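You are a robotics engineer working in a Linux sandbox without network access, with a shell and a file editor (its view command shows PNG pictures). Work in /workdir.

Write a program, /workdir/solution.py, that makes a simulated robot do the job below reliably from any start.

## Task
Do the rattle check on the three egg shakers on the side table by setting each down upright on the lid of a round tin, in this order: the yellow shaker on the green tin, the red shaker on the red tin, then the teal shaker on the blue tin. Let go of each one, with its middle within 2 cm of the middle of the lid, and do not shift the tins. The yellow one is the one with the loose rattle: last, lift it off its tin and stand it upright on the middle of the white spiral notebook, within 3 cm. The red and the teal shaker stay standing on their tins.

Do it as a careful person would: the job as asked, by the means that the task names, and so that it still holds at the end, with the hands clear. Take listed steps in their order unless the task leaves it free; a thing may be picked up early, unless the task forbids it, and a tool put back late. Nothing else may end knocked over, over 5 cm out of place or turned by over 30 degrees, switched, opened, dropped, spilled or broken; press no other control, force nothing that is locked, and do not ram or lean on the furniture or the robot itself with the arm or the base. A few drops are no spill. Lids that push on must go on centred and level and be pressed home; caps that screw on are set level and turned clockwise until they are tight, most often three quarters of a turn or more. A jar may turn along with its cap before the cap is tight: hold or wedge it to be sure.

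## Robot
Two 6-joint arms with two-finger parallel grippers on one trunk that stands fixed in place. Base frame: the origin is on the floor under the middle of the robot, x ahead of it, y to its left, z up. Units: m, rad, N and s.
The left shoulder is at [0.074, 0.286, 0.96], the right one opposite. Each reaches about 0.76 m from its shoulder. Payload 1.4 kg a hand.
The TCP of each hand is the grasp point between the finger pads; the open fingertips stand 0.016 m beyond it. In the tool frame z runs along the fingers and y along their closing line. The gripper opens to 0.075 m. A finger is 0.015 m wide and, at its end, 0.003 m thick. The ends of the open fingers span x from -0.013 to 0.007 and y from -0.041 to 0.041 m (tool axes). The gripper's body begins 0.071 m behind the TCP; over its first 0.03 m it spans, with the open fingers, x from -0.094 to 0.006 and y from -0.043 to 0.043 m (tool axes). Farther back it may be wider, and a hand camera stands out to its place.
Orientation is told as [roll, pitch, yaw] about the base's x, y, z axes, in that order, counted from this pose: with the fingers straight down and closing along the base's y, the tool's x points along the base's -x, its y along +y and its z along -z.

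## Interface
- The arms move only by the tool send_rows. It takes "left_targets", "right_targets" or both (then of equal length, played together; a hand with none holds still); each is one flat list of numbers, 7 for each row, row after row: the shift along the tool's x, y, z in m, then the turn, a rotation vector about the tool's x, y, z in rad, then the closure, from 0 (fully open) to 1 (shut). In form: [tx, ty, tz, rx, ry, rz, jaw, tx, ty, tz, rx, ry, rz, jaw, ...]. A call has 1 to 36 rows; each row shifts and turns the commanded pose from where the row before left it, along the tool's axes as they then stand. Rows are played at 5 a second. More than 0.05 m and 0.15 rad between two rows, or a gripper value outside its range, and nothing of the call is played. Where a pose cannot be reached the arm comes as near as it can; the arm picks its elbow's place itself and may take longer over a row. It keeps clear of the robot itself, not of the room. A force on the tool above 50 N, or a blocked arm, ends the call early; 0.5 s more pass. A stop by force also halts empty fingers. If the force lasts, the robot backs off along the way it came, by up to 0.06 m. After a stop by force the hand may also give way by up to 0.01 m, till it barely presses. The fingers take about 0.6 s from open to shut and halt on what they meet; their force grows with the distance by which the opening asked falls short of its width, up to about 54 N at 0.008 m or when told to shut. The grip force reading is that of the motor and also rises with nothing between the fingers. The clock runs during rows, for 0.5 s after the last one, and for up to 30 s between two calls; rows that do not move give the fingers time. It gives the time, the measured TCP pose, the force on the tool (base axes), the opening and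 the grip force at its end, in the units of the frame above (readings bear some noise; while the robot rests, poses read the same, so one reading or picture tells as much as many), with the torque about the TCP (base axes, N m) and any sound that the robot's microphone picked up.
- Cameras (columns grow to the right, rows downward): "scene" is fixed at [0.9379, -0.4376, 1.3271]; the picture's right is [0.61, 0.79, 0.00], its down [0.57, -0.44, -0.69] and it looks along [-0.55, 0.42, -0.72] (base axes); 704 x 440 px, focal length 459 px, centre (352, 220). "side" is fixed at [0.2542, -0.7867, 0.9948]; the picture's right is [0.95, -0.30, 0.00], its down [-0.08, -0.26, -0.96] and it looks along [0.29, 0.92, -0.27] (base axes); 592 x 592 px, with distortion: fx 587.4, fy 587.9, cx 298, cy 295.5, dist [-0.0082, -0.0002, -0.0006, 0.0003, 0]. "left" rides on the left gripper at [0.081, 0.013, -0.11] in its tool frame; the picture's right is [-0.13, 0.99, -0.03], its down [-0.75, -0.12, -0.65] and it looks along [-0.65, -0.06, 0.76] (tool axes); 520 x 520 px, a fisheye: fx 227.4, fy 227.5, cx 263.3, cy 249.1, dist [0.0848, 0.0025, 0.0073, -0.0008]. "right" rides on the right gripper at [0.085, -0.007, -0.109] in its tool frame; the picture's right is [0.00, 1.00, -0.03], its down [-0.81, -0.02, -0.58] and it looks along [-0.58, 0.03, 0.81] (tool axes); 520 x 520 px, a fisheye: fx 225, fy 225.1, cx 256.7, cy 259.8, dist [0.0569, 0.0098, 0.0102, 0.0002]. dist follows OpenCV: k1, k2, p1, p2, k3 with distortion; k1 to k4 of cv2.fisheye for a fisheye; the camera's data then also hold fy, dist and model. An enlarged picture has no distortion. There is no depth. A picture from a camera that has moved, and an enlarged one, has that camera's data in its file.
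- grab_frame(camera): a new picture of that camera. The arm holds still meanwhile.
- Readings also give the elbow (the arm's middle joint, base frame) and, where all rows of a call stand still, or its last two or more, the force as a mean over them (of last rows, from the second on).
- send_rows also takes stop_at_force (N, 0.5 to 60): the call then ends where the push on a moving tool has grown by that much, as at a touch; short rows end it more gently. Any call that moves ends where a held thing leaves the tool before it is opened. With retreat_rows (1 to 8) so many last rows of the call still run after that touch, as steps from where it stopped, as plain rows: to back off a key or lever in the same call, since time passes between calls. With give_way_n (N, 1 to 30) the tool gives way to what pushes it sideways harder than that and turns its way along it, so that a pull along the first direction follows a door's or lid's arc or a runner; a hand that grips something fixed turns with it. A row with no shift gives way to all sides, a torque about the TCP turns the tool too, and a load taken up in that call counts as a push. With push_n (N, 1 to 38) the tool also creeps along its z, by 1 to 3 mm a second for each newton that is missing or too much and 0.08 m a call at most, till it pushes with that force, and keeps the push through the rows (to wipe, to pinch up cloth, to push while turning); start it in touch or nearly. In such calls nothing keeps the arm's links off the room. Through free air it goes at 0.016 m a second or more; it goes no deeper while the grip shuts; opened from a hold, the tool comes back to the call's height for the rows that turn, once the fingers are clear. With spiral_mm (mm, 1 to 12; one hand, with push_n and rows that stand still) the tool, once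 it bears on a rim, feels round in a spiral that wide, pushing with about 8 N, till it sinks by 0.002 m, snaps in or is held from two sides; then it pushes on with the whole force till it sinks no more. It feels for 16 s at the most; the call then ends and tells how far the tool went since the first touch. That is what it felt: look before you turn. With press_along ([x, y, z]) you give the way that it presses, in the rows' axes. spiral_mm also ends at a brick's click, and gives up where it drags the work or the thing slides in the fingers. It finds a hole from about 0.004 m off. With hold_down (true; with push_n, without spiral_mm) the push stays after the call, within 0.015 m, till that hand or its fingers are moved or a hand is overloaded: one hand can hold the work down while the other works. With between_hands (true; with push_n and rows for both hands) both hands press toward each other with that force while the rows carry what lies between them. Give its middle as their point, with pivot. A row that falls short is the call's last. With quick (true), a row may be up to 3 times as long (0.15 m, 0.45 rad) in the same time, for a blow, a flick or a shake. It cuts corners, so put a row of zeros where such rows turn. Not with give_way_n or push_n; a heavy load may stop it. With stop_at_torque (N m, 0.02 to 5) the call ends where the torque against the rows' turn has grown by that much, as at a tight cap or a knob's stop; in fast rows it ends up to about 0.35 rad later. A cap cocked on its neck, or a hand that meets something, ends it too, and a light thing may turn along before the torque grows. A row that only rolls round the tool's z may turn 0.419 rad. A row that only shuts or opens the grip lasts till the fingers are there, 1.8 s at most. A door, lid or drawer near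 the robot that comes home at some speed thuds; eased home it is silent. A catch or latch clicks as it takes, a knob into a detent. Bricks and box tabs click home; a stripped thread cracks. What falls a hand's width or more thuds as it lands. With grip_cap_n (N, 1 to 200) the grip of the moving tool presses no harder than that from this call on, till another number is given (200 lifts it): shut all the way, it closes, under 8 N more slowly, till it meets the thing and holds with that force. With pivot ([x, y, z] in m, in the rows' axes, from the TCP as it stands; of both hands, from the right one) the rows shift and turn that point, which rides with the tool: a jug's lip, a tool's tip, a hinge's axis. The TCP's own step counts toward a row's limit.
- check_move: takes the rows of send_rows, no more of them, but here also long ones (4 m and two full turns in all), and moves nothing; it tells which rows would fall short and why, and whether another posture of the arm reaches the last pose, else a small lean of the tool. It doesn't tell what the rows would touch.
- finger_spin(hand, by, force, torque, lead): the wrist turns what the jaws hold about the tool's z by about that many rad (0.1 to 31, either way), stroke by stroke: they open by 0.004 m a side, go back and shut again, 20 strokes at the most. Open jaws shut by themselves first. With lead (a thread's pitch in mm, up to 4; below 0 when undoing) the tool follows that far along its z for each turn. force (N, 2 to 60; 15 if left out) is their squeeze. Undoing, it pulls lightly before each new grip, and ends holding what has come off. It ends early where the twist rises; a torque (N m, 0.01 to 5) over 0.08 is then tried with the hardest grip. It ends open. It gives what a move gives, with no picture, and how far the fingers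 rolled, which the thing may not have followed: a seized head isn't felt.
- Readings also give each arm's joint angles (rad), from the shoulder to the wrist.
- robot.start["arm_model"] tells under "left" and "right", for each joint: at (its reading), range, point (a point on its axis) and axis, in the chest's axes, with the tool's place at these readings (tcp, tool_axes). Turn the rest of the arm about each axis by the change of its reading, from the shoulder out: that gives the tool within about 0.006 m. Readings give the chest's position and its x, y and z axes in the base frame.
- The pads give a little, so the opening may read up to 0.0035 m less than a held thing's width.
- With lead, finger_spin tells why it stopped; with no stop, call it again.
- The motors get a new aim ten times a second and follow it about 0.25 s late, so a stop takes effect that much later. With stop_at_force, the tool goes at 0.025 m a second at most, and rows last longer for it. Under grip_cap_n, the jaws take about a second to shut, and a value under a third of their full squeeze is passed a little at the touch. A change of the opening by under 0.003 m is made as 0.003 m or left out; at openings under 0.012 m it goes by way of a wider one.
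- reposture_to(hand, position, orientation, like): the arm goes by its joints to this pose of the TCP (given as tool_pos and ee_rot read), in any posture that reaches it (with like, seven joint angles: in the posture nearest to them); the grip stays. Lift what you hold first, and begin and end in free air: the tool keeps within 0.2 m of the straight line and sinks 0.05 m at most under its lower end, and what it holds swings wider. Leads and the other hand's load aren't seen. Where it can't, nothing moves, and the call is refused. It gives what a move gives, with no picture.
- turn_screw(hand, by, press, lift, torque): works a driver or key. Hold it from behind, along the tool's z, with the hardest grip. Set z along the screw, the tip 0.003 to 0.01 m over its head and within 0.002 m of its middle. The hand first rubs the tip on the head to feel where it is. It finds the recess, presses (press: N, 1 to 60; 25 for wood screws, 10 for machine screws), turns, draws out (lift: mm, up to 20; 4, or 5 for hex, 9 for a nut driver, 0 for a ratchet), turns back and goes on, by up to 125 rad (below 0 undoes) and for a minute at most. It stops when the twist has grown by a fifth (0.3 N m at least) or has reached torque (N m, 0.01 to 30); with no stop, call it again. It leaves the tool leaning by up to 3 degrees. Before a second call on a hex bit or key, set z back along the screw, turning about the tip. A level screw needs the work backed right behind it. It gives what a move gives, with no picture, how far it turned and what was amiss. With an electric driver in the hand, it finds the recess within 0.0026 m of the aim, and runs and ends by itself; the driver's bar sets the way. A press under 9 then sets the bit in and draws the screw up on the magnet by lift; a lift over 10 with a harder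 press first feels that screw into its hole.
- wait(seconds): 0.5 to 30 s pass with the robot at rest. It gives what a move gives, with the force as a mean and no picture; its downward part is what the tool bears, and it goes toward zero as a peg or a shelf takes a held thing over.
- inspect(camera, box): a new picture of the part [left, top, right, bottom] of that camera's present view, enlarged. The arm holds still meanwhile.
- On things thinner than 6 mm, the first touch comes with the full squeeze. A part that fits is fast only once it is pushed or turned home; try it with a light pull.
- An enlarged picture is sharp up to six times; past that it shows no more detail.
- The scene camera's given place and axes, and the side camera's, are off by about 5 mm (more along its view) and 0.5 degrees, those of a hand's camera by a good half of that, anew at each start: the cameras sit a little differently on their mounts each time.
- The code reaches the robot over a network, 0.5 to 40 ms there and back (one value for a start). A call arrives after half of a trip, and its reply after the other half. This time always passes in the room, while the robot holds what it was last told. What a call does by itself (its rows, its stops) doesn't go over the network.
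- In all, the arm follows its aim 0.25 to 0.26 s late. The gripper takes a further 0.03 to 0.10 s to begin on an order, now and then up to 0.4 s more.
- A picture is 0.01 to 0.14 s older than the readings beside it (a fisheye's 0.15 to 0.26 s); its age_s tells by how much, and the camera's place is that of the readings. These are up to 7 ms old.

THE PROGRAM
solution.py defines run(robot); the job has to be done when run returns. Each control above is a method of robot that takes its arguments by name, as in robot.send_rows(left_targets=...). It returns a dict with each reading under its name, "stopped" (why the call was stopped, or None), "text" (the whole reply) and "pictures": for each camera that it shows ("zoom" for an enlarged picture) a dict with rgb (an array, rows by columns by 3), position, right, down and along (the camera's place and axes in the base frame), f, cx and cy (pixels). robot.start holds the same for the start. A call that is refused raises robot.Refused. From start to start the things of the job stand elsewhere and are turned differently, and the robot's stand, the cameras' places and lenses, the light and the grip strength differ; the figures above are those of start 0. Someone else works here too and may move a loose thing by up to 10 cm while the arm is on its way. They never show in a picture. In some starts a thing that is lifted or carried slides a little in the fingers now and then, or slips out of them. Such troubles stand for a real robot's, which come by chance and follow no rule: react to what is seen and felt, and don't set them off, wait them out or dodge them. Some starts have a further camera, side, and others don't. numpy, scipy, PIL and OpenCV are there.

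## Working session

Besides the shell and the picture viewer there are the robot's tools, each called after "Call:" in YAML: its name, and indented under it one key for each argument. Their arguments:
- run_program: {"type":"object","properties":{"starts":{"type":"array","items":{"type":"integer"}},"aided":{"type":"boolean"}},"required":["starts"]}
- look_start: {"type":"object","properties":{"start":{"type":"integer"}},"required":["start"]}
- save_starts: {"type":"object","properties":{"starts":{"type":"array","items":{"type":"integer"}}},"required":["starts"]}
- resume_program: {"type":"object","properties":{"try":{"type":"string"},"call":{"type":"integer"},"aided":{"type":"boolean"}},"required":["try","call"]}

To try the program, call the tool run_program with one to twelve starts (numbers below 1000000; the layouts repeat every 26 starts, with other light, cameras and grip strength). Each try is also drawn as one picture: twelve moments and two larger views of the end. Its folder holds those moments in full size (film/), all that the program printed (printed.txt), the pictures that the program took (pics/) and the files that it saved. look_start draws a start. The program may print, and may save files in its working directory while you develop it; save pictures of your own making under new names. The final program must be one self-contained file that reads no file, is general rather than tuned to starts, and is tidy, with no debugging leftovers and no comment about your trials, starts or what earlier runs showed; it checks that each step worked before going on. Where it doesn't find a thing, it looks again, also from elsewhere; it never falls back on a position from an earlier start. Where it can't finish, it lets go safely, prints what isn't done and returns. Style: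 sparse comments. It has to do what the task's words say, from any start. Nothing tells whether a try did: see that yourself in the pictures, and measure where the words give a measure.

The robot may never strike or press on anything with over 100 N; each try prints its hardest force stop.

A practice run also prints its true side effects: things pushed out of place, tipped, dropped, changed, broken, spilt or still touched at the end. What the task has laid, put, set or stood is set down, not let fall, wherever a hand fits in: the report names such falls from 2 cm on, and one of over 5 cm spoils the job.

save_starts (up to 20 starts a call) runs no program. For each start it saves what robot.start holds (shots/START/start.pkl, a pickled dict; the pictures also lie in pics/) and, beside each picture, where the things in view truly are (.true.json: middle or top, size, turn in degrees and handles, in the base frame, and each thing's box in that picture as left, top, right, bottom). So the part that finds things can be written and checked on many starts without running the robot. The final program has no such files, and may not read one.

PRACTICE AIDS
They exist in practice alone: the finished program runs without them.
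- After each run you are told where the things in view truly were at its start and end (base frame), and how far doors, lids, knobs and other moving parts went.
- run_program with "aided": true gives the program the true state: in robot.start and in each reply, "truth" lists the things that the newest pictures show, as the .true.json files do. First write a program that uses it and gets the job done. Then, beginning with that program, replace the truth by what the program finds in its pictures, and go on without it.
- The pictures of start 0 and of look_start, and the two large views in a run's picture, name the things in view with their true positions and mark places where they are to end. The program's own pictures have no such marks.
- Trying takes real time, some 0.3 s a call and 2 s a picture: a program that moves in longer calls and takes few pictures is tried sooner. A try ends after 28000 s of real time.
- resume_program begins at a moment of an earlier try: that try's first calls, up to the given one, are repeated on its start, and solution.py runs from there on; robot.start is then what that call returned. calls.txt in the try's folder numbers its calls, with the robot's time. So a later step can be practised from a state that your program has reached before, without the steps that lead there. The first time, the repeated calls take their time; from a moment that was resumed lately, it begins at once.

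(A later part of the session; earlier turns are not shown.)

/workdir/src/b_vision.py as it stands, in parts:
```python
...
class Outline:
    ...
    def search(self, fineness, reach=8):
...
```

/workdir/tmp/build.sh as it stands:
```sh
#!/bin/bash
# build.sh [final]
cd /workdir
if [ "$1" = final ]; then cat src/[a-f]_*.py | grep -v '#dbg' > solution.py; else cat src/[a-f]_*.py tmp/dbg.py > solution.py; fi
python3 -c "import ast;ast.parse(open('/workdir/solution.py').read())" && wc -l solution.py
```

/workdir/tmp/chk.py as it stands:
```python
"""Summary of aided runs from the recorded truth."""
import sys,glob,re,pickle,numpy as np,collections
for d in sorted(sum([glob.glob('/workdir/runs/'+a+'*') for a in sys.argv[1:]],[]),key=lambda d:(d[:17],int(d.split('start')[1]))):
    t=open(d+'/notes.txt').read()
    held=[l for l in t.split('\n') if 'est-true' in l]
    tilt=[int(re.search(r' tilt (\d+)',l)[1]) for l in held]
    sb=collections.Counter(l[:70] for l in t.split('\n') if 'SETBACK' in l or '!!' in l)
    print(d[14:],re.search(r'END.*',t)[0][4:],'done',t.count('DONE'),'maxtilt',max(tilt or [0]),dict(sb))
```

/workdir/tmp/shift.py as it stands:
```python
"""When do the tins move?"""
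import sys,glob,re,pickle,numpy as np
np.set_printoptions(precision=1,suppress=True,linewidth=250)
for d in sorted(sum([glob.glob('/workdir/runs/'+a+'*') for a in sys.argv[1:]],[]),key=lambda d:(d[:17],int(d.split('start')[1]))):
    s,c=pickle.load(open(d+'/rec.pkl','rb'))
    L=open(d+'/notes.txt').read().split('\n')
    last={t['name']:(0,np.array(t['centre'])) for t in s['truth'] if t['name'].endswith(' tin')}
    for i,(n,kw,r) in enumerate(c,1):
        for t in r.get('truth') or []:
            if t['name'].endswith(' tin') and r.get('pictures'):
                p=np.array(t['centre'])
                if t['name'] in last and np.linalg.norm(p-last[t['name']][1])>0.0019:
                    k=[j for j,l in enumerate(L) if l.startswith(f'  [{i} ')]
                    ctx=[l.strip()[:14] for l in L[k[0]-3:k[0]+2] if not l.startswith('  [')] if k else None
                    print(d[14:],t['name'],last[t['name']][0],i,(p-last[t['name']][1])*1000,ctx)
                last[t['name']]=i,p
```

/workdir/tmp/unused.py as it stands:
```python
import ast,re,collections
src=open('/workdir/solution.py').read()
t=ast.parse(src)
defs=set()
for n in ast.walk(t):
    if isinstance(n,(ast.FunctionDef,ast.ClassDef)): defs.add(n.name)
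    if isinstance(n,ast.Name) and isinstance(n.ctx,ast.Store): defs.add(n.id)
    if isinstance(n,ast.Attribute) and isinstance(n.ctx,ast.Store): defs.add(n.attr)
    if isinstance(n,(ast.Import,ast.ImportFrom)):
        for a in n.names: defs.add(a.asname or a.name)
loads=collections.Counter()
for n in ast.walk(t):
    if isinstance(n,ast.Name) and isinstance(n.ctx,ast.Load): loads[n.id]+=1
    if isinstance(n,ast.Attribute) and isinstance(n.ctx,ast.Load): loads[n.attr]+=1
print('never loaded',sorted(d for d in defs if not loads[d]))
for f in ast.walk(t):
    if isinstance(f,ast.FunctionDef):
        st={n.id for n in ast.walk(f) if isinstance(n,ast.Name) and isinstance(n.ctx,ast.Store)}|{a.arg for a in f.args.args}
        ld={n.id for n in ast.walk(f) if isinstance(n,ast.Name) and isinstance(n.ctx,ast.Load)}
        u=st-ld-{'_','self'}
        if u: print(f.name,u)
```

Call:
run_program:
  starts: [127,59,41,74,93,114,130,100,45,86]
  aided: true

```text
start 127: the program ran to its end; ended at 132 s after 115 calls; force stops 0; side effects: none; picture: runs/025_start127/film.png
truly, at the start (base frame, m): egg shaker middle [0.574, -0.133, 0.641], turned 39.0 degrees; flux tin middle [0.643, -0.104, 0.623], turned 97.0 degrees; egg shaker middle [0.69, -0.323, 0.641], turned 115.0 degrees; tip cleaner tin middle [0.738, -0.133, 0.623], turned 51.0 degrees; egg shaker middle [0.601, 0.082, 0.641], turned -113.0 degrees; fader grease tin middle [0.705, 0.029, 0.623], turned -127.0 degrees; spiral notebook middle [0.439, -0.023, 0.618], turned 122.0 degrees
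truly, at the end (base frame, m): egg shaker middle [0.438, -0.024, 0.653], turned 54.0 degrees; flux tin middle [0.646, -0.103, 0.623], turned 97.0 degrees; egg shaker middle [0.724, -0.137, 0.663], turned 125.0 degrees; tip cleaner tin middle [0.738, -0.133, 0.623], turned 51.0 degrees; egg shaker middle [0.694, 0.034, 0.663], turned -118.0 degrees; fader grease tin middle [0.707, 0.029, 0.623], turned -127.0 degrees; spiral notebook middle [0.439, -0.023, 0.618], turned 122.0 degrees
truly, parts that move: booth microphone plug latch turns from 0 (shut) to 11 (open) degrees: -0 at the start, -0 to -0 on the way, -0 at the end

start 59: the program ran to its end; ended at 140 s after 116 calls; force stops 0; side effects: none; picture: runs/025_start59/film.png
truly, at the start (base frame, m): egg shaker middle [0.528, -0.088, 0.636], turned -32.0 degrees; flux tin middle [0.593, 0.006, 0.619], turned -58.0 degrees; egg shaker middle [0.611, -0.186, 0.636], turned -46.0 degrees; tip cleaner tin middle [0.694, -0.093, 0.619], turned -39.0 degrees; egg shaker middle [0.569, 0.196, 0.636], turned -42.0 degrees; fader grease tin middle [0.677, 0.111, 0.619], turned -42.0 degrees; spiral notebook middle [0.44, 0.064, 0.614], turned -38.0 degrees
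truly, at the end (base frame, m): egg shaker middle [0.433, 0.062, 0.649], turned -20.0 degrees; flux tin middle [0.593, 0.006, 0.619], turned -58.0 degrees; egg shaker middle [0.689, -0.092, 0.659], turned -42.0 degrees; tip cleaner tin middle [0.694, -0.093, 0.619], turned -39.0 degrees; egg shaker middle [0.672, 0.112, 0.659], turned -23.0 degrees; fader grease tin middle [0.677, 0.111, 0.619], turned -42.0 degrees; spiral notebook middle [0.44, 0.064, 0.614], turned -38.0 degrees

start 41: the program ran to its end; ended at 123 s after 107 calls; force stops 0; side effects: none; picture: runs/025_start41/film.png
truly, at the start (base frame, m): egg shaker middle [0.571, -0.168, 0.648], turned 173.0 degrees; flux tin middle [0.65, -0.093, 0.63], turned -174.0 degrees; egg shaker middle [0.675, -0.302, 0.648], turned -13.0 degrees; tip cleaner tin middle [0.724, -0.204, 0.63], turned -85.0 degrees; egg shaker middle [0.597, 0.135, 0.648], turned -44.0 degrees; fader grease tin middle [0.71, 0.014, 0.63], turned 18.0 degrees; spiral notebook middle [0.466, 0.027, 0.625], turned -44.0 degrees
truly, at the end (base frame, m): egg shaker middle [0.463, 0.022, 0.661], turned -162.0 degrees; flux tin middle [0.651, -0.093, 0.63], turned -174.0 degrees; egg shaker middle [0.721, -0.205, 0.672], turned -2.0 degrees; tip cleaner tin middle [0.724, -0.204, 0.63], turned -85.0 degrees; egg shaker middle [0.701, 0.018, 0.672], turned -44.0 degrees; fader grease tin middle [0.71, 0.014, 0.63], turned 18.0 degrees; spiral notebook middle [0.466, 0.027, 0.625], turned -44.0 degrees
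truly, parts that move: booth microphone plug latch turns from 0 (shut) to 11 (open) degrees: -0 at the start, -0 to -0 on the way, -0 at the end

start 74: the program ran to its end; ended at 242 s after 187 calls; force stops 0; side effects: none; picture: runs/025_start74/film.png
truly, at the start (base frame, m): egg shaker middle [0.448, -0.115, 0.586], turned -23.0 degrees; flux tin middle [0.581, -0.033, 0.57], turned -56.0 degrees; egg shaker middle [0.575, -0.242, 0.586], turned -48.0 degrees; tip cleaner tin middle [0.593, -0.138, 0.57], turned -108.0 degrees; egg shaker middle [0.523, 0.12, 0.586], turned -115.0 degrees; fader grease tin middle [0.668, -0.002, 0.57], turned -45.0 degrees; spiral notebook middle [0.403, 0.028, 0.565], turned -51.0 degrees; booth microphone plug latch middle [0.679, -0.35, 0.579], turned to -0.0 degrees (shut 0.0, open 11.0); booth microphone plug middle [0.676, -0.358, 0.568], turned -27.0 degrees
truly, at the end (base frame, m): egg shaker middle [0.41, 0.02, 0.598], turned 4.0 degrees; flux tin middle [0.581, -0.033, 0.57], turned -56.0 degrees; egg shaker middle [0.589, -0.138, 0.608], turned -39.0 degrees; tip cleaner tin middle [0.593, -0.138, 0.57], turned -108.0 degrees; egg shaker middle [0.656, -0.004, 0.608], turned -12.0 degrees; fader grease tin middle [0.669, -0.001, 0.57], turned -45.0 degrees; spiral notebook middle [0.403, 0.028, 0.565], turned -51.0 degrees
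truly, parts that move: booth microphone plug latch turns from 0 (shut) to 11 (open) degrees: -0 at the start, -0 to -0 on the way, -0 at the end

start 93: the program ran to its end; ended at 127 s after 113 calls; force stops 0; side effects: none; picture: runs/025_start93/film.png
truly, at the start (base frame, m): egg shaker middle [0.571, -0.168, 0.648], turned 173.0 degrees; flux tin middle [0.65, -0.093, 0.63], turned -174.0 degrees; egg shaker middle [0.675, -0.302, 0.648], turned -13.0 degrees; tip cleaner tin middle [0.724, -0.204, 0.63], turned -85.0 degrees; egg shaker middle [0.597, 0.135, 0.648], turned -44.0 degrees; fader grease tin middle [0.71, 0.014, 0.63], turned 18.0 degrees; spiral notebook middle [0.466, 0.027, 0.625], turned -44.0 degrees
truly, at the end (base frame, m): egg shaker middle [0.464, 0.022, 0.661], turned -162.0 degrees; flux tin middle [0.65, -0.093, 0.63], turned -174.0 degrees; egg shaker middle [0.718, -0.205, 0.672], turned -3.0 degrees; tip cleaner tin middle [0.724, -0.204, 0.63], turned -85.0 degrees; egg shaker middle [0.697, 0.02, 0.672], turned -53.0 degrees; fader grease tin middle [0.71, 0.014, 0.63], turned 18.0 degrees; spiral notebook middle [0.466, 0.027, 0.625], turned -44.0 degrees
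truly, parts that move: booth microphone plug latch turns from 0 (shut) to 11 (open) degrees: -0 at the start, -0 to -0 on the way, -0 at the end

start 114: the program ran to its end; ended at 133 s after 115 calls; force stops 0; side effects: none; picture: runs/025_start114/film.png
truly, at the start (base frame, m): egg shaker middle [0.509, -0.133, 0.622], turned -113.0 degrees; flux tin middle [0.616, -0.065, 0.604], turned -156.0 degrees; egg shaker middle [0.604, -0.308, 0.622], turned -100.0 degrees; tip cleaner tin middle [0.678, -0.144, 0.604], turned 11.0 degrees; egg shaker middle [0.564, 0.111, 0.622], turned -42.0 degrees; fader grease tin middle [0.697, -0.014, 0.604], turned 85.0 degrees; spiral notebook middle [0.427, -0.005, 0.599], turned -44.0 degrees
truly, at the end (base frame, m): egg shaker middle [0.426, -0.013, 0.634], turned -95.0 degrees; flux tin middle [0.616, -0.065, 0.604], turned -156.0 degrees; egg shaker middle [0.675, -0.144, 0.644], turned -85.0 degrees; tip cleaner tin middle [0.678, -0.144, 0.604], turned 11.0 degrees; egg shaker middle [0.684, -0.01, 0.644], turned -53.0 degrees; fader grease tin middle [0.697, -0.014, 0.604], turned 85.0 degrees; spiral notebook middle [0.427, -0.005, 0.599], turned -44.0 degrees
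truly, parts that move: booth microphone plug latch turns from 0 (shut) to 11 (open) degrees: -0 at the start, -0 to -0 on the way, -0 at the end

start 130: the program ran to its end; ended at 132 s after 116 calls; force stops 0; side effects: none; picture: runs/025_start130/film.png
truly, at the start (base frame, m): egg shaker middle [0.517, -0.203, 0.654], turned -44.0 degrees; flux tin middle [0.596, -0.127, 0.636], turned -66.0 degrees; egg shaker middle [0.604, -0.293, 0.654], turned -35.0 degrees; tip cleaner tin middle [0.688, -0.215, 0.636], turned -67.0 degrees; egg shaker middle [0.585, 0.084, 0.654], turned -47.0 degrees; fader grease tin middle [0.684, -0.016, 0.636], turned -35.0 degrees; spiral notebook middle [0.441, -0.042, 0.631], turned -43.0 degrees
truly, at the end (base frame, m): egg shaker middle [0.438, -0.044, 0.667], turned -24.0 degrees; flux tin middle [0.596, -0.127, 0.636], turned -66.0 degrees; egg shaker middle [0.688, -0.216, 0.678], turned -30.0 degrees; tip cleaner tin middle [0.688, -0.215, 0.636], turned -67.0 degrees; egg shaker middle [0.681, -0.015, 0.678], turned -58.0 degrees; fader grease tin middle [0.684, -0.016, 0.636], turned -35.0 degrees; spiral notebook middle [0.441, -0.042, 0.631], turned -43.0 degrees
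truly, parts that move: booth microphone plug latch turns from 0 (shut) to 11 (open) degrees: -0 at the start, -0 to -0 on the way, -0 at the end

start 100: the program ran to its end; ended at 135 s after 117 calls; force stops 0; side effects: none; picture: runs/025_start100/film.png
truly, at the start (base frame, m): egg shaker middle [0.448, -0.115, 0.586], turned -23.0 degrees; flux tin middle [0.581, -0.033, 0.57], turned -56.0 degrees; egg shaker middle [0.575, -0.242, 0.586], turned -48.0 degrees; tip cleaner tin middle [0.593, -0.138, 0.57], turned -108.0 degrees; egg shaker middle [0.523, 0.12, 0.586], turned -115.0 degrees; fader grease tin middle [0.668, -0.002, 0.57], turned -45.0 degrees; spiral notebook middle [0.403, 0.028, 0.565], turned -51.0 degrees; booth microphone plug latch middle [0.679, -0.349, 0.579], turned to -0.0 degrees (shut 0.0, open 11.0)
truly, at the end (base frame, m): egg shaker middle [0.405, 0.019, 0.598], turned -8.0 degrees; flux tin middle [0.581, -0.033, 0.57], turned -56.0 degrees; egg shaker middle [0.59, -0.138, 0.608], turned -38.0 degrees; tip cleaner tin middle [0.593, -0.138, 0.57], turned -108.0 degrees; egg shaker middle [0.659, 0.003, 0.608], turned -129.0 degrees; fader grease tin middle [0.668, -0.002, 0.57], turned -45.0 degrees; spiral notebook middle [0.403, 0.028, 0.565], turned -51.0 degrees
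truly, parts that move: booth microphone plug latch turns from 0 (shut) to 11 (open) degrees: -0 at the start, -0 to -0 on the way, -0 at the end

start 45: the program ran to its end; ended at 141 s after 120 calls; force stops 0; side effects: none; picture: runs/025_start45/film.png
truly, at the start (base frame, m): egg shaker middle [0.505, -0.076, 0.638], turned -177.0 degrees; flux tin middle [0.555, 0.1, 0.62], turned 115.0 degrees; egg shaker middle [0.67, -0.111, 0.638], turned -106.0 degrees; tip cleaner tin middle [0.681, 0.03, 0.62], turned -88.0 degrees; egg shaker middle [0.524, 0.235, 0.638], turned 8.0 degrees; fader grease tin middle [0.664, 0.172, 0.62], turned 120.0 degrees; spiral notebook middle [0.374, 0.135, 0.615], turned -43.0 degrees
truly, at the end (base frame, m): egg shaker middle [0.37, 0.139, 0.65], turned -166.0 degrees; flux tin middle [0.555, 0.099, 0.62], turned 115.0 degrees; egg shaker middle [0.674, 0.029, 0.661], turned -97.0 degrees; tip cleaner tin middle [0.681, 0.03, 0.62], turned -88.0 degrees; egg shaker middle [0.657, 0.172, 0.661], turned 53.0 degrees; fader grease tin middle [0.664, 0.172, 0.62], turned 120.0 degrees; spiral notebook middle [0.374, 0.135, 0.615], turned -43.0 degrees; booth microphone plug middle [0.729, -0.2, 0.636], turned -65.0 degrees; booth microphone plug latch middle [0.74, -0.195, 0.628], turned to -0.0 degrees (shut 0.0, open 11.0)
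truly, parts that move: booth microphone plug latch turns from 0 (shut) to 11 (open) degrees: -0 at the start, -0 to -0 on the way, -0 at the end

start 86: the program ran to its end; ended at 134 s after 112 calls; force stops 0; side effects: none; picture: runs/025_start86/film.png
truly, at the start (base frame, m): egg shaker middle [0.464, -0.104, 0.587], turned -68.0 degrees; flux tin middle [0.564, 0.021, 0.571], turned -150.0 degrees; egg shaker middle [0.559, -0.145, 0.587], turned 169.0 degrees; tip cleaner tin middle [0.665, -0.046, 0.571], turned -160.0 degrees; egg shaker middle [0.53, 0.159, 0.587], turned -118.0 degrees; fader grease tin middle [0.688, 0.085, 0.571], turned -15.0 degrees; spiral notebook middle [0.385, 0.052, 0.566], turned -43.0 degrees; booth microphone plug middle [0.689, -0.222, 0.585], turned -34.0 degrees; phone charger middle [0.36, 0.427, 0.445], turned -43.0 degrees
truly, at the end (base frame, m): egg shaker middle [0.382, 0.05, 0.599], turned -60.0 degrees; flux tin middle [0.564, 0.021, 0.571], turned -150.0 degrees; egg shaker middle [0.655, -0.05, 0.608], turned 178.0 degrees; tip cleaner tin middle [0.665, -0.046, 0.571], turned -160.0 degrees; egg shaker middle [0.68, 0.087, 0.608], turned -108.0 degrees; fader grease tin middle [0.688, 0.085, 0.571], turned -15.0 degrees; spiral notebook middle [0.385, 0.052, 0.566], turned -43.0 degrees; booth microphone plug middle [0.689, -0.222, 0.585], turned -34.0 degrees
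truly, parts that move: booth microphone plug latch turns from 0 (shut) to 11 (open) degrees: -0 at the start, -0 to -0 on the way, -0 at the end
```

```bash
cd /workdir && cp -r src tmp/src_v12; python3 tmp/chk.py 025; python3 tmp/shift.py 025; python3 - <<'EOF'
import glob,re,numpy as np
for d in sorted(glob.glob('/workdir/runs/025*')):
    L=open(d+'/notes.txt').read().split('\n');o=[]
    for j,l in enumerate(L):
        if ' look ' in l: last=l
        m=re.search(r'down \[(.*)\] offset',l)
        if m:
            nxt=[x for x in L[j:] if ' look ' in x][0]
            z=[float(re.search(r'egg \[\S+ \S+ (\S+)\]',x)[1]) if 'egg [' in x else np.nan for x in (last,nxt)]
            o.append('est %.1f fall %.0f'%(-float(m[1].split()[2]),(z[0]-z[1])*1000))
    print(d[14:],' | '.join(o))
EOF
grep -E "SETBACK|found|PLAN|!!|DONE" runs/025_start74/notes.txt | cut -c1-220
```

```text
025_start41 time 123.1 calls 107 cpu 14 done 4 maxtilt 6 {}
025_start45 time 141.0 calls 120 cpu 17 done 4 maxtilt 6 {}
025_start59 time 140.1 calls 116 cpu 20 done 4 maxtilt 1 {'SETBACK the yellow shaker is no longer as it was': 1, 'SETBACK the teal shaker is no longer as it was': 1}
025_start74 time 241.8 calls 187 cpu 44 done 4 maxtilt 78 {'SETBACK the yellow shaker is no longer as it was': 1, '   !! cut short stopped in row 11 (left hand): the held thing left the': 1, '   !! lag 0.0': 1, 'SETBACK the teal shaker has left the fingers': 1, '   !! replan [-0.0018]': 1}
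025_start86 time 134.0 calls 112 cpu 14 done 4 maxtilt 6 {}
025_start93 time 127.2 calls 113 cpu 18 done 4 maxtilt 6 {}
025_start100 time 134.9 calls 117 cpu 15 done 4 maxtilt 2 {}
025_start114 time 133.2 calls 115 cpu 15 done 4 maxtilt 9 {}
025_start127 time 132.4 calls 115 cpu 15 done 4 maxtilt 6 {}
025_start130 time 132.4 calls 116 cpu 21 done 4 maxtilt 6 {'SETBACK the red shaker is no longer as it was': 1}
025_start127 flux tin 15 20 [3. 0. 0.] ['sink gap 1.9 s', 'sink gap 1.8 s', 'held 0.72 0.6 ', 'down [-0.   1.']
025_start100 est 0.8 fall 0 | est 1.5 fall 1 | est -0.7 fall 0 | est 2.1 fall 0
025_start114 est 0.8 fall 1 | est 0.3 fall 0 | est 0.1 fall 2 | est 1.3 fall 0
025_start127 est -0.4 fall 1 | est 0.4 fall 1 | est -0.4 fall 1 | est 0.6 fall 0
025_start130 est 1.3 fall 0 | est 0.3 fall 0 | est -0.1 fall 1 | est 0.6 fall 0
025_start41 est 1.1 fall 1 | est -0.0 fall 0 | est 0.3 fall 1 | est 0.6 fall 0
025_start45 est 0.3 fall 0 | est 0.3 fall 1 | est -0.2 fall 0 | est 0.9 fall 1
025_start59 est 1.3 fall 1 | est 0.4 fall 0 | est 0.2 fall 0 | est 0.5 fall 1
025_start74 est 0.1 fall 0 | est 1.6 fall 1 | est 0.9 fall 1 | est 0.2 fall 0 | est 1.4 fall 0
025_start86 est 0.9 fall 0 | est 0.3 fall 1 | est 0.6 fall 1 | est 0.2 fall 0
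025_start93 est 0.1 fall 0 | est 0.2 fall 0 | est -0.3 fall 1 | est 0.8 fall 0
PLAN yellow shaker green tin None [0. 0. 1.] right tilt 32 place tilt 32 [-4.1  0.   1.1]
SETBACK the yellow shaker is no longer as it was
  [7 t10.7] found rs,ts,ys,rt,bt,gt,nn z149 off [-20. -16. -26.] dh-4.2 sc 0.957 0.974 | egg [0.515, -0.159, 0.586] tilt 0 est tilt 0 on table err [-22.7   5.1  -4.5] up -0.0
PLAN yellow shaker green tin None [0. 0. 1.] right tilt 32 place tilt 32 [-4.1  0.   1.1]
DONE ('yellow shaker', 'green tin')
PLAN red shaker red tin None [0. 0. 1.] right tilt 32 place tilt 32 [-4.1  0.   1. ]
DONE ('red shaker', 'red tin')
PLAN teal shaker blue tin None [0. 0. 1.] left tilt 46 place tilt 49 [-5.2  0.   1.9]
   !! cut short stopped in row 11 (left hand): the held thing left the tool; the commanded pose is now the measured one ['w 11 (left hand): the held thing left the tool; the commanded pose is now the measured one'] [-0.0
   !! lag 0.0
SETBACK the teal shaker has left the fingers
  [80 t99.2] found rs?,ys,gt?,rt,bt,nn z148 off [-17.  14. -19.] dh-4.5 sc 0.966 0.976 | egg [0.55, 0.108, 0.581] tilt 78 est tilt 0 on table err [ 41.8 -19.2   0.6] up -5.0
  [83 t103.7] found rs?,ys,ts,gt?,rt,bt,nn z163 off [-16.  11. -11.] dh-4.2 sc 0.967 0.978 | egg [0.55, 0.108, 0.581] tilt 78 est tilt 78 on table err [-16.4   6.9  -3.6] up -5.0
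PLAN teal shaker table [ 0.4331 -0.1165] [0. 0. 1.] left tilt 46 place tilt 29 [5.6 0.  4.5]
  [113 t153.6] found rs?,ts,gt?,rt,ys,bt,nn z151 off [-10.  16. -19.] dh-5.7 sc 0.969 0.978 | egg [0.44, -0.119, 0.586] tilt 0 est tilt 0 on table err [-14.3   4.5  -5.5] up -0.0
PLAN teal shaker blue tin None [0. 0. 1.] right tilt 48 place tilt 51 [-5.4  0.   2. ]
   !! replan [-0.0018]
DONE ('teal shaker', 'blue tin')
PLAN yellow shaker notebook None [0. 0. 1.] right tilt 30 place tilt 30 [-4.   0.   0.8]
DONE ('yellow shaker', 'notebook')
```

```bash
cd /workdir && tmp/build.sh final && python3 tmp/unused.py && grep -nE "note\(|report\(|Recorder|truth|open\(" solution.py; md5sum solution.py
```

```text
1609 solution.py
never loaded ['_', '__init__', 'run']
9532e0eb6bcb5ffd4885230995e8638c  solution.py
```

Call:
run_program:
  starts: [9]

```text
start 9: the simulator could not run this start; take another
```

Call:
run_program:
  starts: [1000,1001,1002,1003,1004,1005,1006,1007,1008,1009,1010,1011]

```text
start 1000: the program ran to its end; ended at 134 s after 113 calls; force stops 0; side effects: none; picture: runs/027_start1000/film.png
truly, at the start (base frame, m): egg shaker middle [0.461, -0.094, 0.653], turned -77.0 degrees; flux tin middle [0.545, 0.001, 0.635], turned -62.0 degrees; egg shaker middle [0.6, -0.204, 0.653], turned 103.0 degrees; tip cleaner tin middle [0.686, 0.017, 0.635], turned -151.0 degrees; egg shaker middle [0.563, 0.195, 0.653], turned 95.0 degrees; fader grease tin middle [0.658, 0.091, 0.635], turned -35.0 degrees; spiral notebook middle [0.391, 0.089, 0.63], turned -51.0 degrees
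truly, at the end (base frame, m): egg shaker middle [0.391, 0.089, 0.666], turned -53.0 degrees; flux tin middle [0.545, 0.001, 0.635], turned -62.0 degrees; egg shaker middle [0.676, 0.011, 0.677], turned 123.0 degrees; tip cleaner tin middle [0.686, 0.017, 0.635], turned -151.0 degrees; egg shaker middle [0.659, 0.092, 0.677], turned 100.0 degrees; fader grease tin middle [0.658, 0.091, 0.635], turned -35.0 degrees; spiral notebook middle [0.391, 0.089, 0.63], turned -51.0 degrees
truly, parts that move: booth microphone plug latch turns from 0 (shut) to 11 (open) degrees: -0 at the start, -0 to -0 on the way, -0 at the end

start 1001: the program ran to its end; ended at 153 s after 133 calls; force stops 0; side effects: none; picture: runs/027_start1001/film.png
truly, at the start (base frame, m): egg shaker middle [0.446, -0.101, 0.668], turned -38.0 degrees; flux tin middle [0.504, -0.032, 0.65], turned -41.0 degrees; egg shaker middle [0.604, -0.192, 0.668], turned -86.0 degrees; tip cleaner tin middle [0.65, -0.049, 0.65], turned -95.0 degrees; egg shaker middle [0.537, 0.18, 0.668], turned -48.0 degrees; fader grease tin middle [0.612, 0.072, 0.65], turned 74.0 degrees; spiral notebook middle [0.387, 0.074, 0.644], turned -40.0 degrees
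truly, at the end (base frame, m): egg shaker middle [0.386, 0.071, 0.681], turned -28.0 degrees; flux tin middle [0.504, -0.032, 0.65], turned -41.0 degrees; egg shaker middle [0.651, -0.049, 0.691], turned -82.0 degrees; tip cleaner tin middle [0.65, -0.049, 0.65], turned -95.0 degrees; egg shaker middle [0.611, 0.072, 0.691], turned -53.0 degrees; fader grease tin middle [0.612, 0.072, 0.65], turned 74.0 degrees; spiral notebook middle [0.387, 0.074, 0.644], turned -40.0 degrees; booth microphone plug latch middle [0.714, -0.359, 0.66], turned to -0.0 degrees (shut 0.0, open 11.0); booth microphone plug middle [0.71, -0.366, 0.648], turned -20.0 degrees
truly, parts that move: booth microphone plug latch turns from 0 (shut) to 11 (open) degrees: -0 at the start, -0 to -0 on the way, -0 at the end

start 1002: the program ran to its end; ended at 141 s after 118 calls; force stops 0; side effects: none; picture: runs/027_start1002/film.png
truly, at the start (base frame, m): egg shaker middle [0.487, -0.036, 0.598], turned 180.0 degrees; flux tin middle [0.565, 0.031, 0.581], turned -163.0 degrees; egg shaker middle [0.654, -0.177, 0.598], turned -179.0 degrees; tip cleaner tin middle [0.621, -0.081, 0.581], turned -99.0 degrees; egg shaker middle [0.501, 0.173, 0.598], turned -141.0 degrees; fader grease tin middle [0.687, 0.086, 0.581], turned -148.0 degrees; spiral notebook middle [0.402, 0.056, 0.576], turned -43.0 degrees; booth microphone plug middle [0.726, -0.209, 0.597], turned -5.0 degrees
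truly, at the end (base frame, m): egg shaker middle [0.397, 0.062, 0.61], turned -179.0 degrees; flux tin middle [0.565, 0.031, 0.581], turned -163.0 degrees; egg shaker middle [0.62, -0.081, 0.619], turned -169.0 degrees; tip cleaner tin middle [0.621, -0.081, 0.581], turned -99.0 degrees; egg shaker middle [0.679, 0.087, 0.619], turned -147.0 degrees; fader grease tin middle [0.687, 0.086, 0.581], turned -148.0 degrees; spiral notebook middle [0.402, 0.056, 0.576], turned -43.0 degrees
truly, parts that move: booth microphone plug latch turns from 0 (shut) to 11 (open) degrees: -0 at the start, -0 to -0 on the way, -0 at the end

start 1003: the program ran to its end; ended at 141 s after 120 calls; force stops 0; side effects: none; picture: runs/027_start1003/film.png
truly, at the start (base frame, m): egg shaker middle [0.505, -0.161, 0.603], turned 173.0 degrees; flux tin middle [0.579, -0.091, 0.586], turned -174.0 degrees; egg shaker middle [0.6, -0.289, 0.603], turned 15.0 degrees; tip cleaner tin middle [0.646, -0.193, 0.586], turned -85.0 degrees; egg shaker middle [0.528, 0.122, 0.603], turned -44.0 degrees; fader grease tin middle [0.633, 0.008, 0.586], turned 18.0 degrees; spiral notebook middle [0.407, 0.021, 0.581], turned -44.0 degrees
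truly, at the end (base frame, m): egg shaker middle [0.402, 0.015, 0.615], turned -157.0 degrees; flux tin middle [0.579, -0.09, 0.586], turned -174.0 degrees; egg shaker middle [0.646, -0.194, 0.625], turned 23.0 degrees; tip cleaner tin middle [0.646, -0.193, 0.586], turned -85.0 degrees; egg shaker middle [0.632, 0.007, 0.625], turned -59.0 degrees; fader grease tin middle [0.635, 0.007, 0.586], turned 18.0 degrees; spiral notebook middle [0.407, 0.021, 0.581], turned -44.0 degrees
truly, parts that move: booth microphone plug latch turns from 0 (shut) to 11 (open) degrees: -0 at the start, -0 to -0 on the way, -0 at the end

start 1004: the program ran to its end; ended at 140 s after 119 calls; force stops 0; side effects: none; picture: runs/027_start1004/film.png
truly, at the start (base frame, m): egg shaker middle [0.477, -0.1, 0.57], turned 58.0 degrees; flux tin middle [0.534, -0.022, 0.554], turned 97.0 degrees; egg shaker middle [0.581, -0.206, 0.57], turned -64.0 degrees; tip cleaner tin middle [0.661, -0.09, 0.554], turned -174.0 degrees; egg shaker middle [0.496, 0.157, 0.57], turned 59.0 degrees; fader grease tin middle [0.641, 0.074, 0.554], turned -148.0 degrees; spiral notebook middle [0.369, 0.065, 0.549], turned -42.0 degrees; booth microphone plug middle [0.691, -0.216, 0.568], turned -41.0 degrees
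truly, at the end (base frame, m): egg shaker middle [0.368, 0.059, 0.581], turned 82.0 degrees; flux tin middle [0.535, -0.022, 0.554], turned 97.0 degrees; egg shaker middle [0.655, -0.093, 0.59], turned -54.0 degrees; tip cleaner tin middle [0.661, -0.09, 0.554], turned -174.0 degrees; egg shaker middle [0.637, 0.075, 0.59], turned 72.0 degrees; fader grease tin middle [0.641, 0.074, 0.554], turned -148.0 degrees; spiral notebook middle [0.369, 0.065, 0.549], turned -42.0 degrees
truly, parts that move: booth microphone plug latch turns from 0 (shut) to 11 (open) degrees: -0 at the start, -0 to -0 on the way, -0 at the end

start 1005: the program ran to its end; ended at 138 s after 118 calls; force stops 0; side effects: none; picture: runs/027_start1005/film.png
truly, at the start (base frame, m): egg shaker middle [0.49, -0.058, 0.585], turned -29.0 degrees; flux tin middle [0.54, 0.0, 0.569], turned 122.0 degrees; egg shaker middle [0.583, -0.09, 0.585], turned -114.0 degrees; tip cleaner tin middle [0.681, -0.04, 0.569], turned -157.0 degrees; egg shaker middle [0.512, 0.195, 0.585], turned -88.0 degrees; fader grease tin middle [0.65, 0.069, 0.569], turned -68.0 degrees; spiral notebook middle [0.389, 0.088, 0.564], turned -37.0 degrees
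truly, at the end (base frame, m): egg shaker middle [0.39, 0.089, 0.596], turned -13.0 degrees; flux tin middle [0.54, 0.0, 0.569], turned 122.0 degrees; egg shaker middle [0.673, -0.046, 0.606], turned -110.0 degrees; tip cleaner tin middle [0.681, -0.04, 0.569], turned -157.0 degrees; egg shaker middle [0.644, 0.07, 0.606], turned -88.0 degrees; fader grease tin middle [0.65, 0.069, 0.569], turned -68.0 degrees; spiral notebook middle [0.389, 0.088, 0.564], turned -37.0 degrees
truly, parts that move: booth microphone plug latch turns from 0 (shut) to 11 (open) degrees: -0 at the start, -0 to -0 on the way, -0 at the end

start 1006: the program ran to its end; ended at 136 s after 116 calls; force stops 0; side effects: none; picture: runs/027_start1006/film.png
truly, at the start (base frame, m): egg shaker middle [0.473, -0.13, 0.604], turned 25.0 degrees; flux tin middle [0.532, -0.026, 0.587], turned 168.0 degrees; egg shaker middle [0.586, -0.19, 0.604], turned 29.0 degrees; tip cleaner tin middle [0.685, -0.151, 0.587], turned 5.0 degrees; egg shaker middle [0.533, 0.124, 0.604], turned 48.0 degrees; fader grease tin middle [0.674, 0.036, 0.587], turned 100.0 degrees; spiral notebook middle [0.399, 0.047, 0.582], turned -49.0 degrees
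truly, at the end (base frame, m): egg shaker middle [0.394, 0.049, 0.616], turned 36.0 degrees; flux tin middle [0.532, -0.026, 0.587], turned 168.0 degrees; egg shaker middle [0.685, -0.151, 0.626], turned 28.0 degrees; tip cleaner tin middle [0.685, -0.151, 0.587], turned 5.0 degrees; egg shaker middle [0.667, 0.039, 0.626], turned 22.0 degrees; fader grease tin middle [0.674, 0.036, 0.587], turned 100.0 degrees; spiral notebook middle [0.399, 0.047, 0.582], turned -49.0 degrees

start 1007: the program ran to its end; ended at 155 s after 129 calls; force stops 0; side effects: none; picture: runs/027_start1007/film.png
truly, at the start (base frame, m): egg shaker middle [0.505, -0.076, 0.638], turned -177.0 degrees; flux tin middle [0.555, 0.1, 0.62], turned 115.0 degrees; egg shaker middle [0.67, -0.111, 0.638], turned -106.0 degrees; tip cleaner tin middle [0.681, 0.03, 0.62], turned -88.0 degrees; egg shaker middle [0.524, 0.235, 0.638], turned 8.0 degrees; fader grease tin middle [0.664, 0.172, 0.62], turned 120.0 degrees; spiral notebook middle [0.374, 0.135, 0.615], turned -43.0 degrees
truly, at the end (base frame, m): egg shaker middle [0.37, 0.141, 0.65], turned -166.0 degrees; flux tin middle [0.555, 0.1, 0.62], turned 115.0 degrees; egg shaker middle [0.667, 0.027, 0.661], turned -97.0 degrees; tip cleaner tin middle [0.681, 0.03, 0.62], turned -88.0 degrees; egg shaker middle [0.66, 0.172, 0.661], turned 53.0 degrees; fader grease tin middle [0.664, 0.172, 0.62], turned 120.0 degrees; spiral notebook middle [0.374, 0.135, 0.615], turned -43.0 degrees; booth microphone plug middle [0.728, -0.2, 0.636], turned -64.0 degrees
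truly, parts that move: booth microphone plug latch turns from 0 (shut) to 11 (open) degrees: -0 at the start, -0 to -0 on the way, -0 at the end

start 1008: the program ran to its end; ended at 125 s after 111 calls; force stops 0; side effects: none; picture: runs/027_start1008/film.png
truly, at the start (base frame, m): egg shaker middle [0.455, -0.178, 0.576], turned -64.0 degrees; flux tin middle [0.532, -0.129, 0.56], turned -57.0 degrees; egg shaker middle [0.538, -0.262, 0.576], turned -39.0 degrees; tip cleaner tin middle [0.633, -0.194, 0.56], turned -46.0 degrees; egg shaker middle [0.54, 0.067, 0.576], turned -49.0 degrees; fader grease tin middle [0.629, -0.028, 0.56], turned -43.0 degrees; spiral notebook middle [0.404, -0.034, 0.555], turned -49.0 degrees; booth microphone plug middle [0.674, -0.359, 0.574], turned -20.0 degrees
truly, at the end (base frame, m): egg shaker middle [0.404, -0.035, 0.587], turned -40.0 degrees; flux tin middle [0.532, -0.129, 0.56], turned -57.0 degrees; egg shaker middle [0.633, -0.194, 0.597], turned -34.0 degrees; tip cleaner tin middle [0.633, -0.194, 0.56], turned -46.0 degrees; egg shaker middle [0.628, -0.027, 0.597], turned -70.0 degrees; fader grease tin middle [0.629, -0.028, 0.56], turned -43.0 degrees; spiral notebook middle [0.404, -0.034, 0.555], turned -49.0 degrees
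truly, parts that move: booth microphone plug latch turns from 0 (shut) to 11 (open) degrees: -0 at the start, -0 to -0 on the way, -0 at the end

start 1009: the program ran to its end; ended at 135 s after 115 calls; force stops 0; side effects: none; picture: runs/027_start1009/film.png
truly, at the start (base frame, m): egg shaker middle [0.46, -0.107, 0.648], turned -69.0 degrees; flux tin middle [0.554, -0.026, 0.629], turned -45.0 degrees; egg shaker middle [0.566, -0.193, 0.648], turned -66.0 degrees; tip cleaner tin middle [0.656, -0.118, 0.629], turned -46.0 degrees; egg shaker middle [0.559, 0.188, 0.648], turned -49.0 degrees; fader grease tin middle [0.661, 0.089, 0.629], turned -66.0 degrees; spiral notebook middle [0.408, 0.064, 0.624], turned -47.0 degrees
truly, at the end (base frame, m): egg shaker middle [0.407, 0.065, 0.66], turned -59.0 degrees; flux tin middle [0.554, -0.026, 0.629], turned -45.0 degrees; egg shaker middle [0.653, -0.119, 0.671], turned -61.0 degrees; tip cleaner tin middle [0.656, -0.118, 0.629], turned -46.0 degrees; egg shaker middle [0.655, 0.091, 0.671], turned -55.0 degrees; fader grease tin middle [0.661, 0.089, 0.629], turned -66.0 degrees; spiral notebook middle [0.408, 0.064, 0.624], turned -47.0 degrees; booth microphone plug middle [0.709, -0.295, 0.646], turned -55.0 degrees
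truly, parts that move: booth microphone plug latch turns from 0 (shut) to 11 (open) degrees: -0 at the start, -0 to -0 on the way, -0 at the end

start 1010: the program ran to its end; ended at 137 s after 122 calls; force stops 0; side effects: none; picture: runs/027_start1010/film.png
truly, at the start (base frame, m): egg shaker middle [0.448, -0.115, 0.586], turned -23.0 degrees; flux tin middle [0.581, -0.033, 0.57], turned -56.0 degrees; egg shaker middle [0.575, -0.242, 0.586], turned -48.0 degrees; tip cleaner tin middle [0.593, -0.138, 0.57], turned -108.0 degrees; egg shaker middle [0.523, 0.12, 0.586], turned -115.0 degrees; fader grease tin middle [0.668, -0.002, 0.57], turned -45.0 degrees; spiral notebook middle [0.403, 0.028, 0.565], turned -51.0 degrees
truly, at the end (base frame, m): egg shaker middle [0.404, 0.019, 0.598], turned -9.0 degrees; flux tin middle [0.581, -0.033, 0.57], turned -56.0 degrees; egg shaker middle [0.589, -0.14, 0.608], turned -38.0 degrees; tip cleaner tin middle [0.593, -0.138, 0.57], turned -108.0 degrees; egg shaker middle [0.66, 0.002, 0.608], turned -129.0 degrees; fader grease tin middle [0.668, -0.002, 0.57], turned -45.0 degrees; spiral notebook middle [0.403, 0.028, 0.565], turned -51.0 degrees
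truly, parts that move: booth microphone plug latch turns from 0 (shut) to 11 (open) degrees: -0 at the start, -0 to -0 on the way, -0 at the end

start 1011: the program ran to its end; ended at 137 s after 117 calls; force stops 0; side effects: none; picture: runs/027_start1011/film.png
truly, at the start (base frame, m): egg shaker middle [0.574, -0.133, 0.641], turned 39.0 degrees; flux tin middle [0.643, -0.104, 0.623], turned 97.0 degrees; egg shaker middle [0.69, -0.323, 0.641], turned 115.0 degrees; tip cleaner tin middle [0.738, -0.133, 0.623], turned 51.0 degrees; egg shaker middle [0.601, 0.082, 0.641], turned -113.0 degrees; fader grease tin middle [0.705, 0.029, 0.623], turned -127.0 degrees; spiral notebook middle [0.439, -0.023, 0.618], turned 122.0 degrees; booth microphone plug middle [0.782, -0.38, 0.639], turned -71.0 degrees
truly, at the end (base frame, m): egg shaker middle [0.432, -0.024, 0.653], turned 54.0 degrees; flux tin middle [0.643, -0.104, 0.623], turned 97.0 degrees; egg shaker middle [0.728, -0.135, 0.663], turned 125.0 degrees; tip cleaner tin middle [0.738, -0.133, 0.623], turned 51.0 degrees; egg shaker middle [0.697, 0.033, 0.663], turned -113.0 degrees; fader grease tin middle [0.705, 0.029, 0.623], turned -127.0 degrees; spiral notebook middle [0.439, -0.023, 0.618], turned 122.0 degrees
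truly, parts that move: booth microphone plug latch turns from 0 (shut) to 11 (open) degrees: -0 at the start, -0 to -0 on the way, -0 at the end
```

```bash
cd /workdir && wc -c runs/027_*/printed.txt | head -14; ls runs/027_start1001 runs/027_start1001/film; ls runs/027_start1001/pics | head -20; head -20 runs/027_start1001/calls.txt | cut -c1-200; grep -il -E "left the tool|stopp|thud" runs/027_*/calls.txt
```

```text
0 runs/027_start1000/printed.txt
0 runs/027_start1001/printed.txt
0 runs/027_start1002/printed.txt
0 runs/027_start1003/printed.txt
0 runs/027_start1004/printed.txt
0 runs/027_start1005/printed.txt
0 runs/027_start1006/printed.txt
0 runs/027_start1007/printed.txt
0 runs/027_start1008/printed.txt
0 runs/027_start1009/printed.txt
0 runs/027_start1010/printed.txt
0 runs/027_start1011/printed.txt
0 total
runs/027_start1001:
calls.txt
film
film.png
pics
printed.txt
solution.py

runs/027_start1001/film:
00_0s.png
01_12s.png
02_25s.png
03_38s.png
04_55s.png
05_68s.png
06_87s.png
07_98s.png
08_112s.png
09_125s.png
10_143s.png
11_153s.png
000_left.json
000_left.png
000_right.json
000_right.png
000_scene.json
000_scene.png
000_side.json
000_side.png
004_left.json
004_left.png
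007_left.json
007_left.png
009_left.json
009_left.png
011_left.json
011_left.png
013_left.json
013_left.png
017_left.json
017_left.png
1 6.2 s send_rows
2 10.3 s send_rows
3 10.3 s grab_frame
4 11.9 s send_rows
5 11.9 s grab_frame
6 13.6 s send_rows
7 13.6 s grab_frame
8 15.3 s send_rows
9 15.3 s grab_frame
10 16.6 s send_rows
11 16.6 s grab_frame
12 17.8 s send_rows
13 21.1 s send_rows
14 21.1 s grab_frame
15 24.7 s send_rows
16 24.7 s grab_frame
17 25.8 s send_rows
18 25.8 s grab_frame
19 27.1 s send_rows
20 28.0 s send_rows
```

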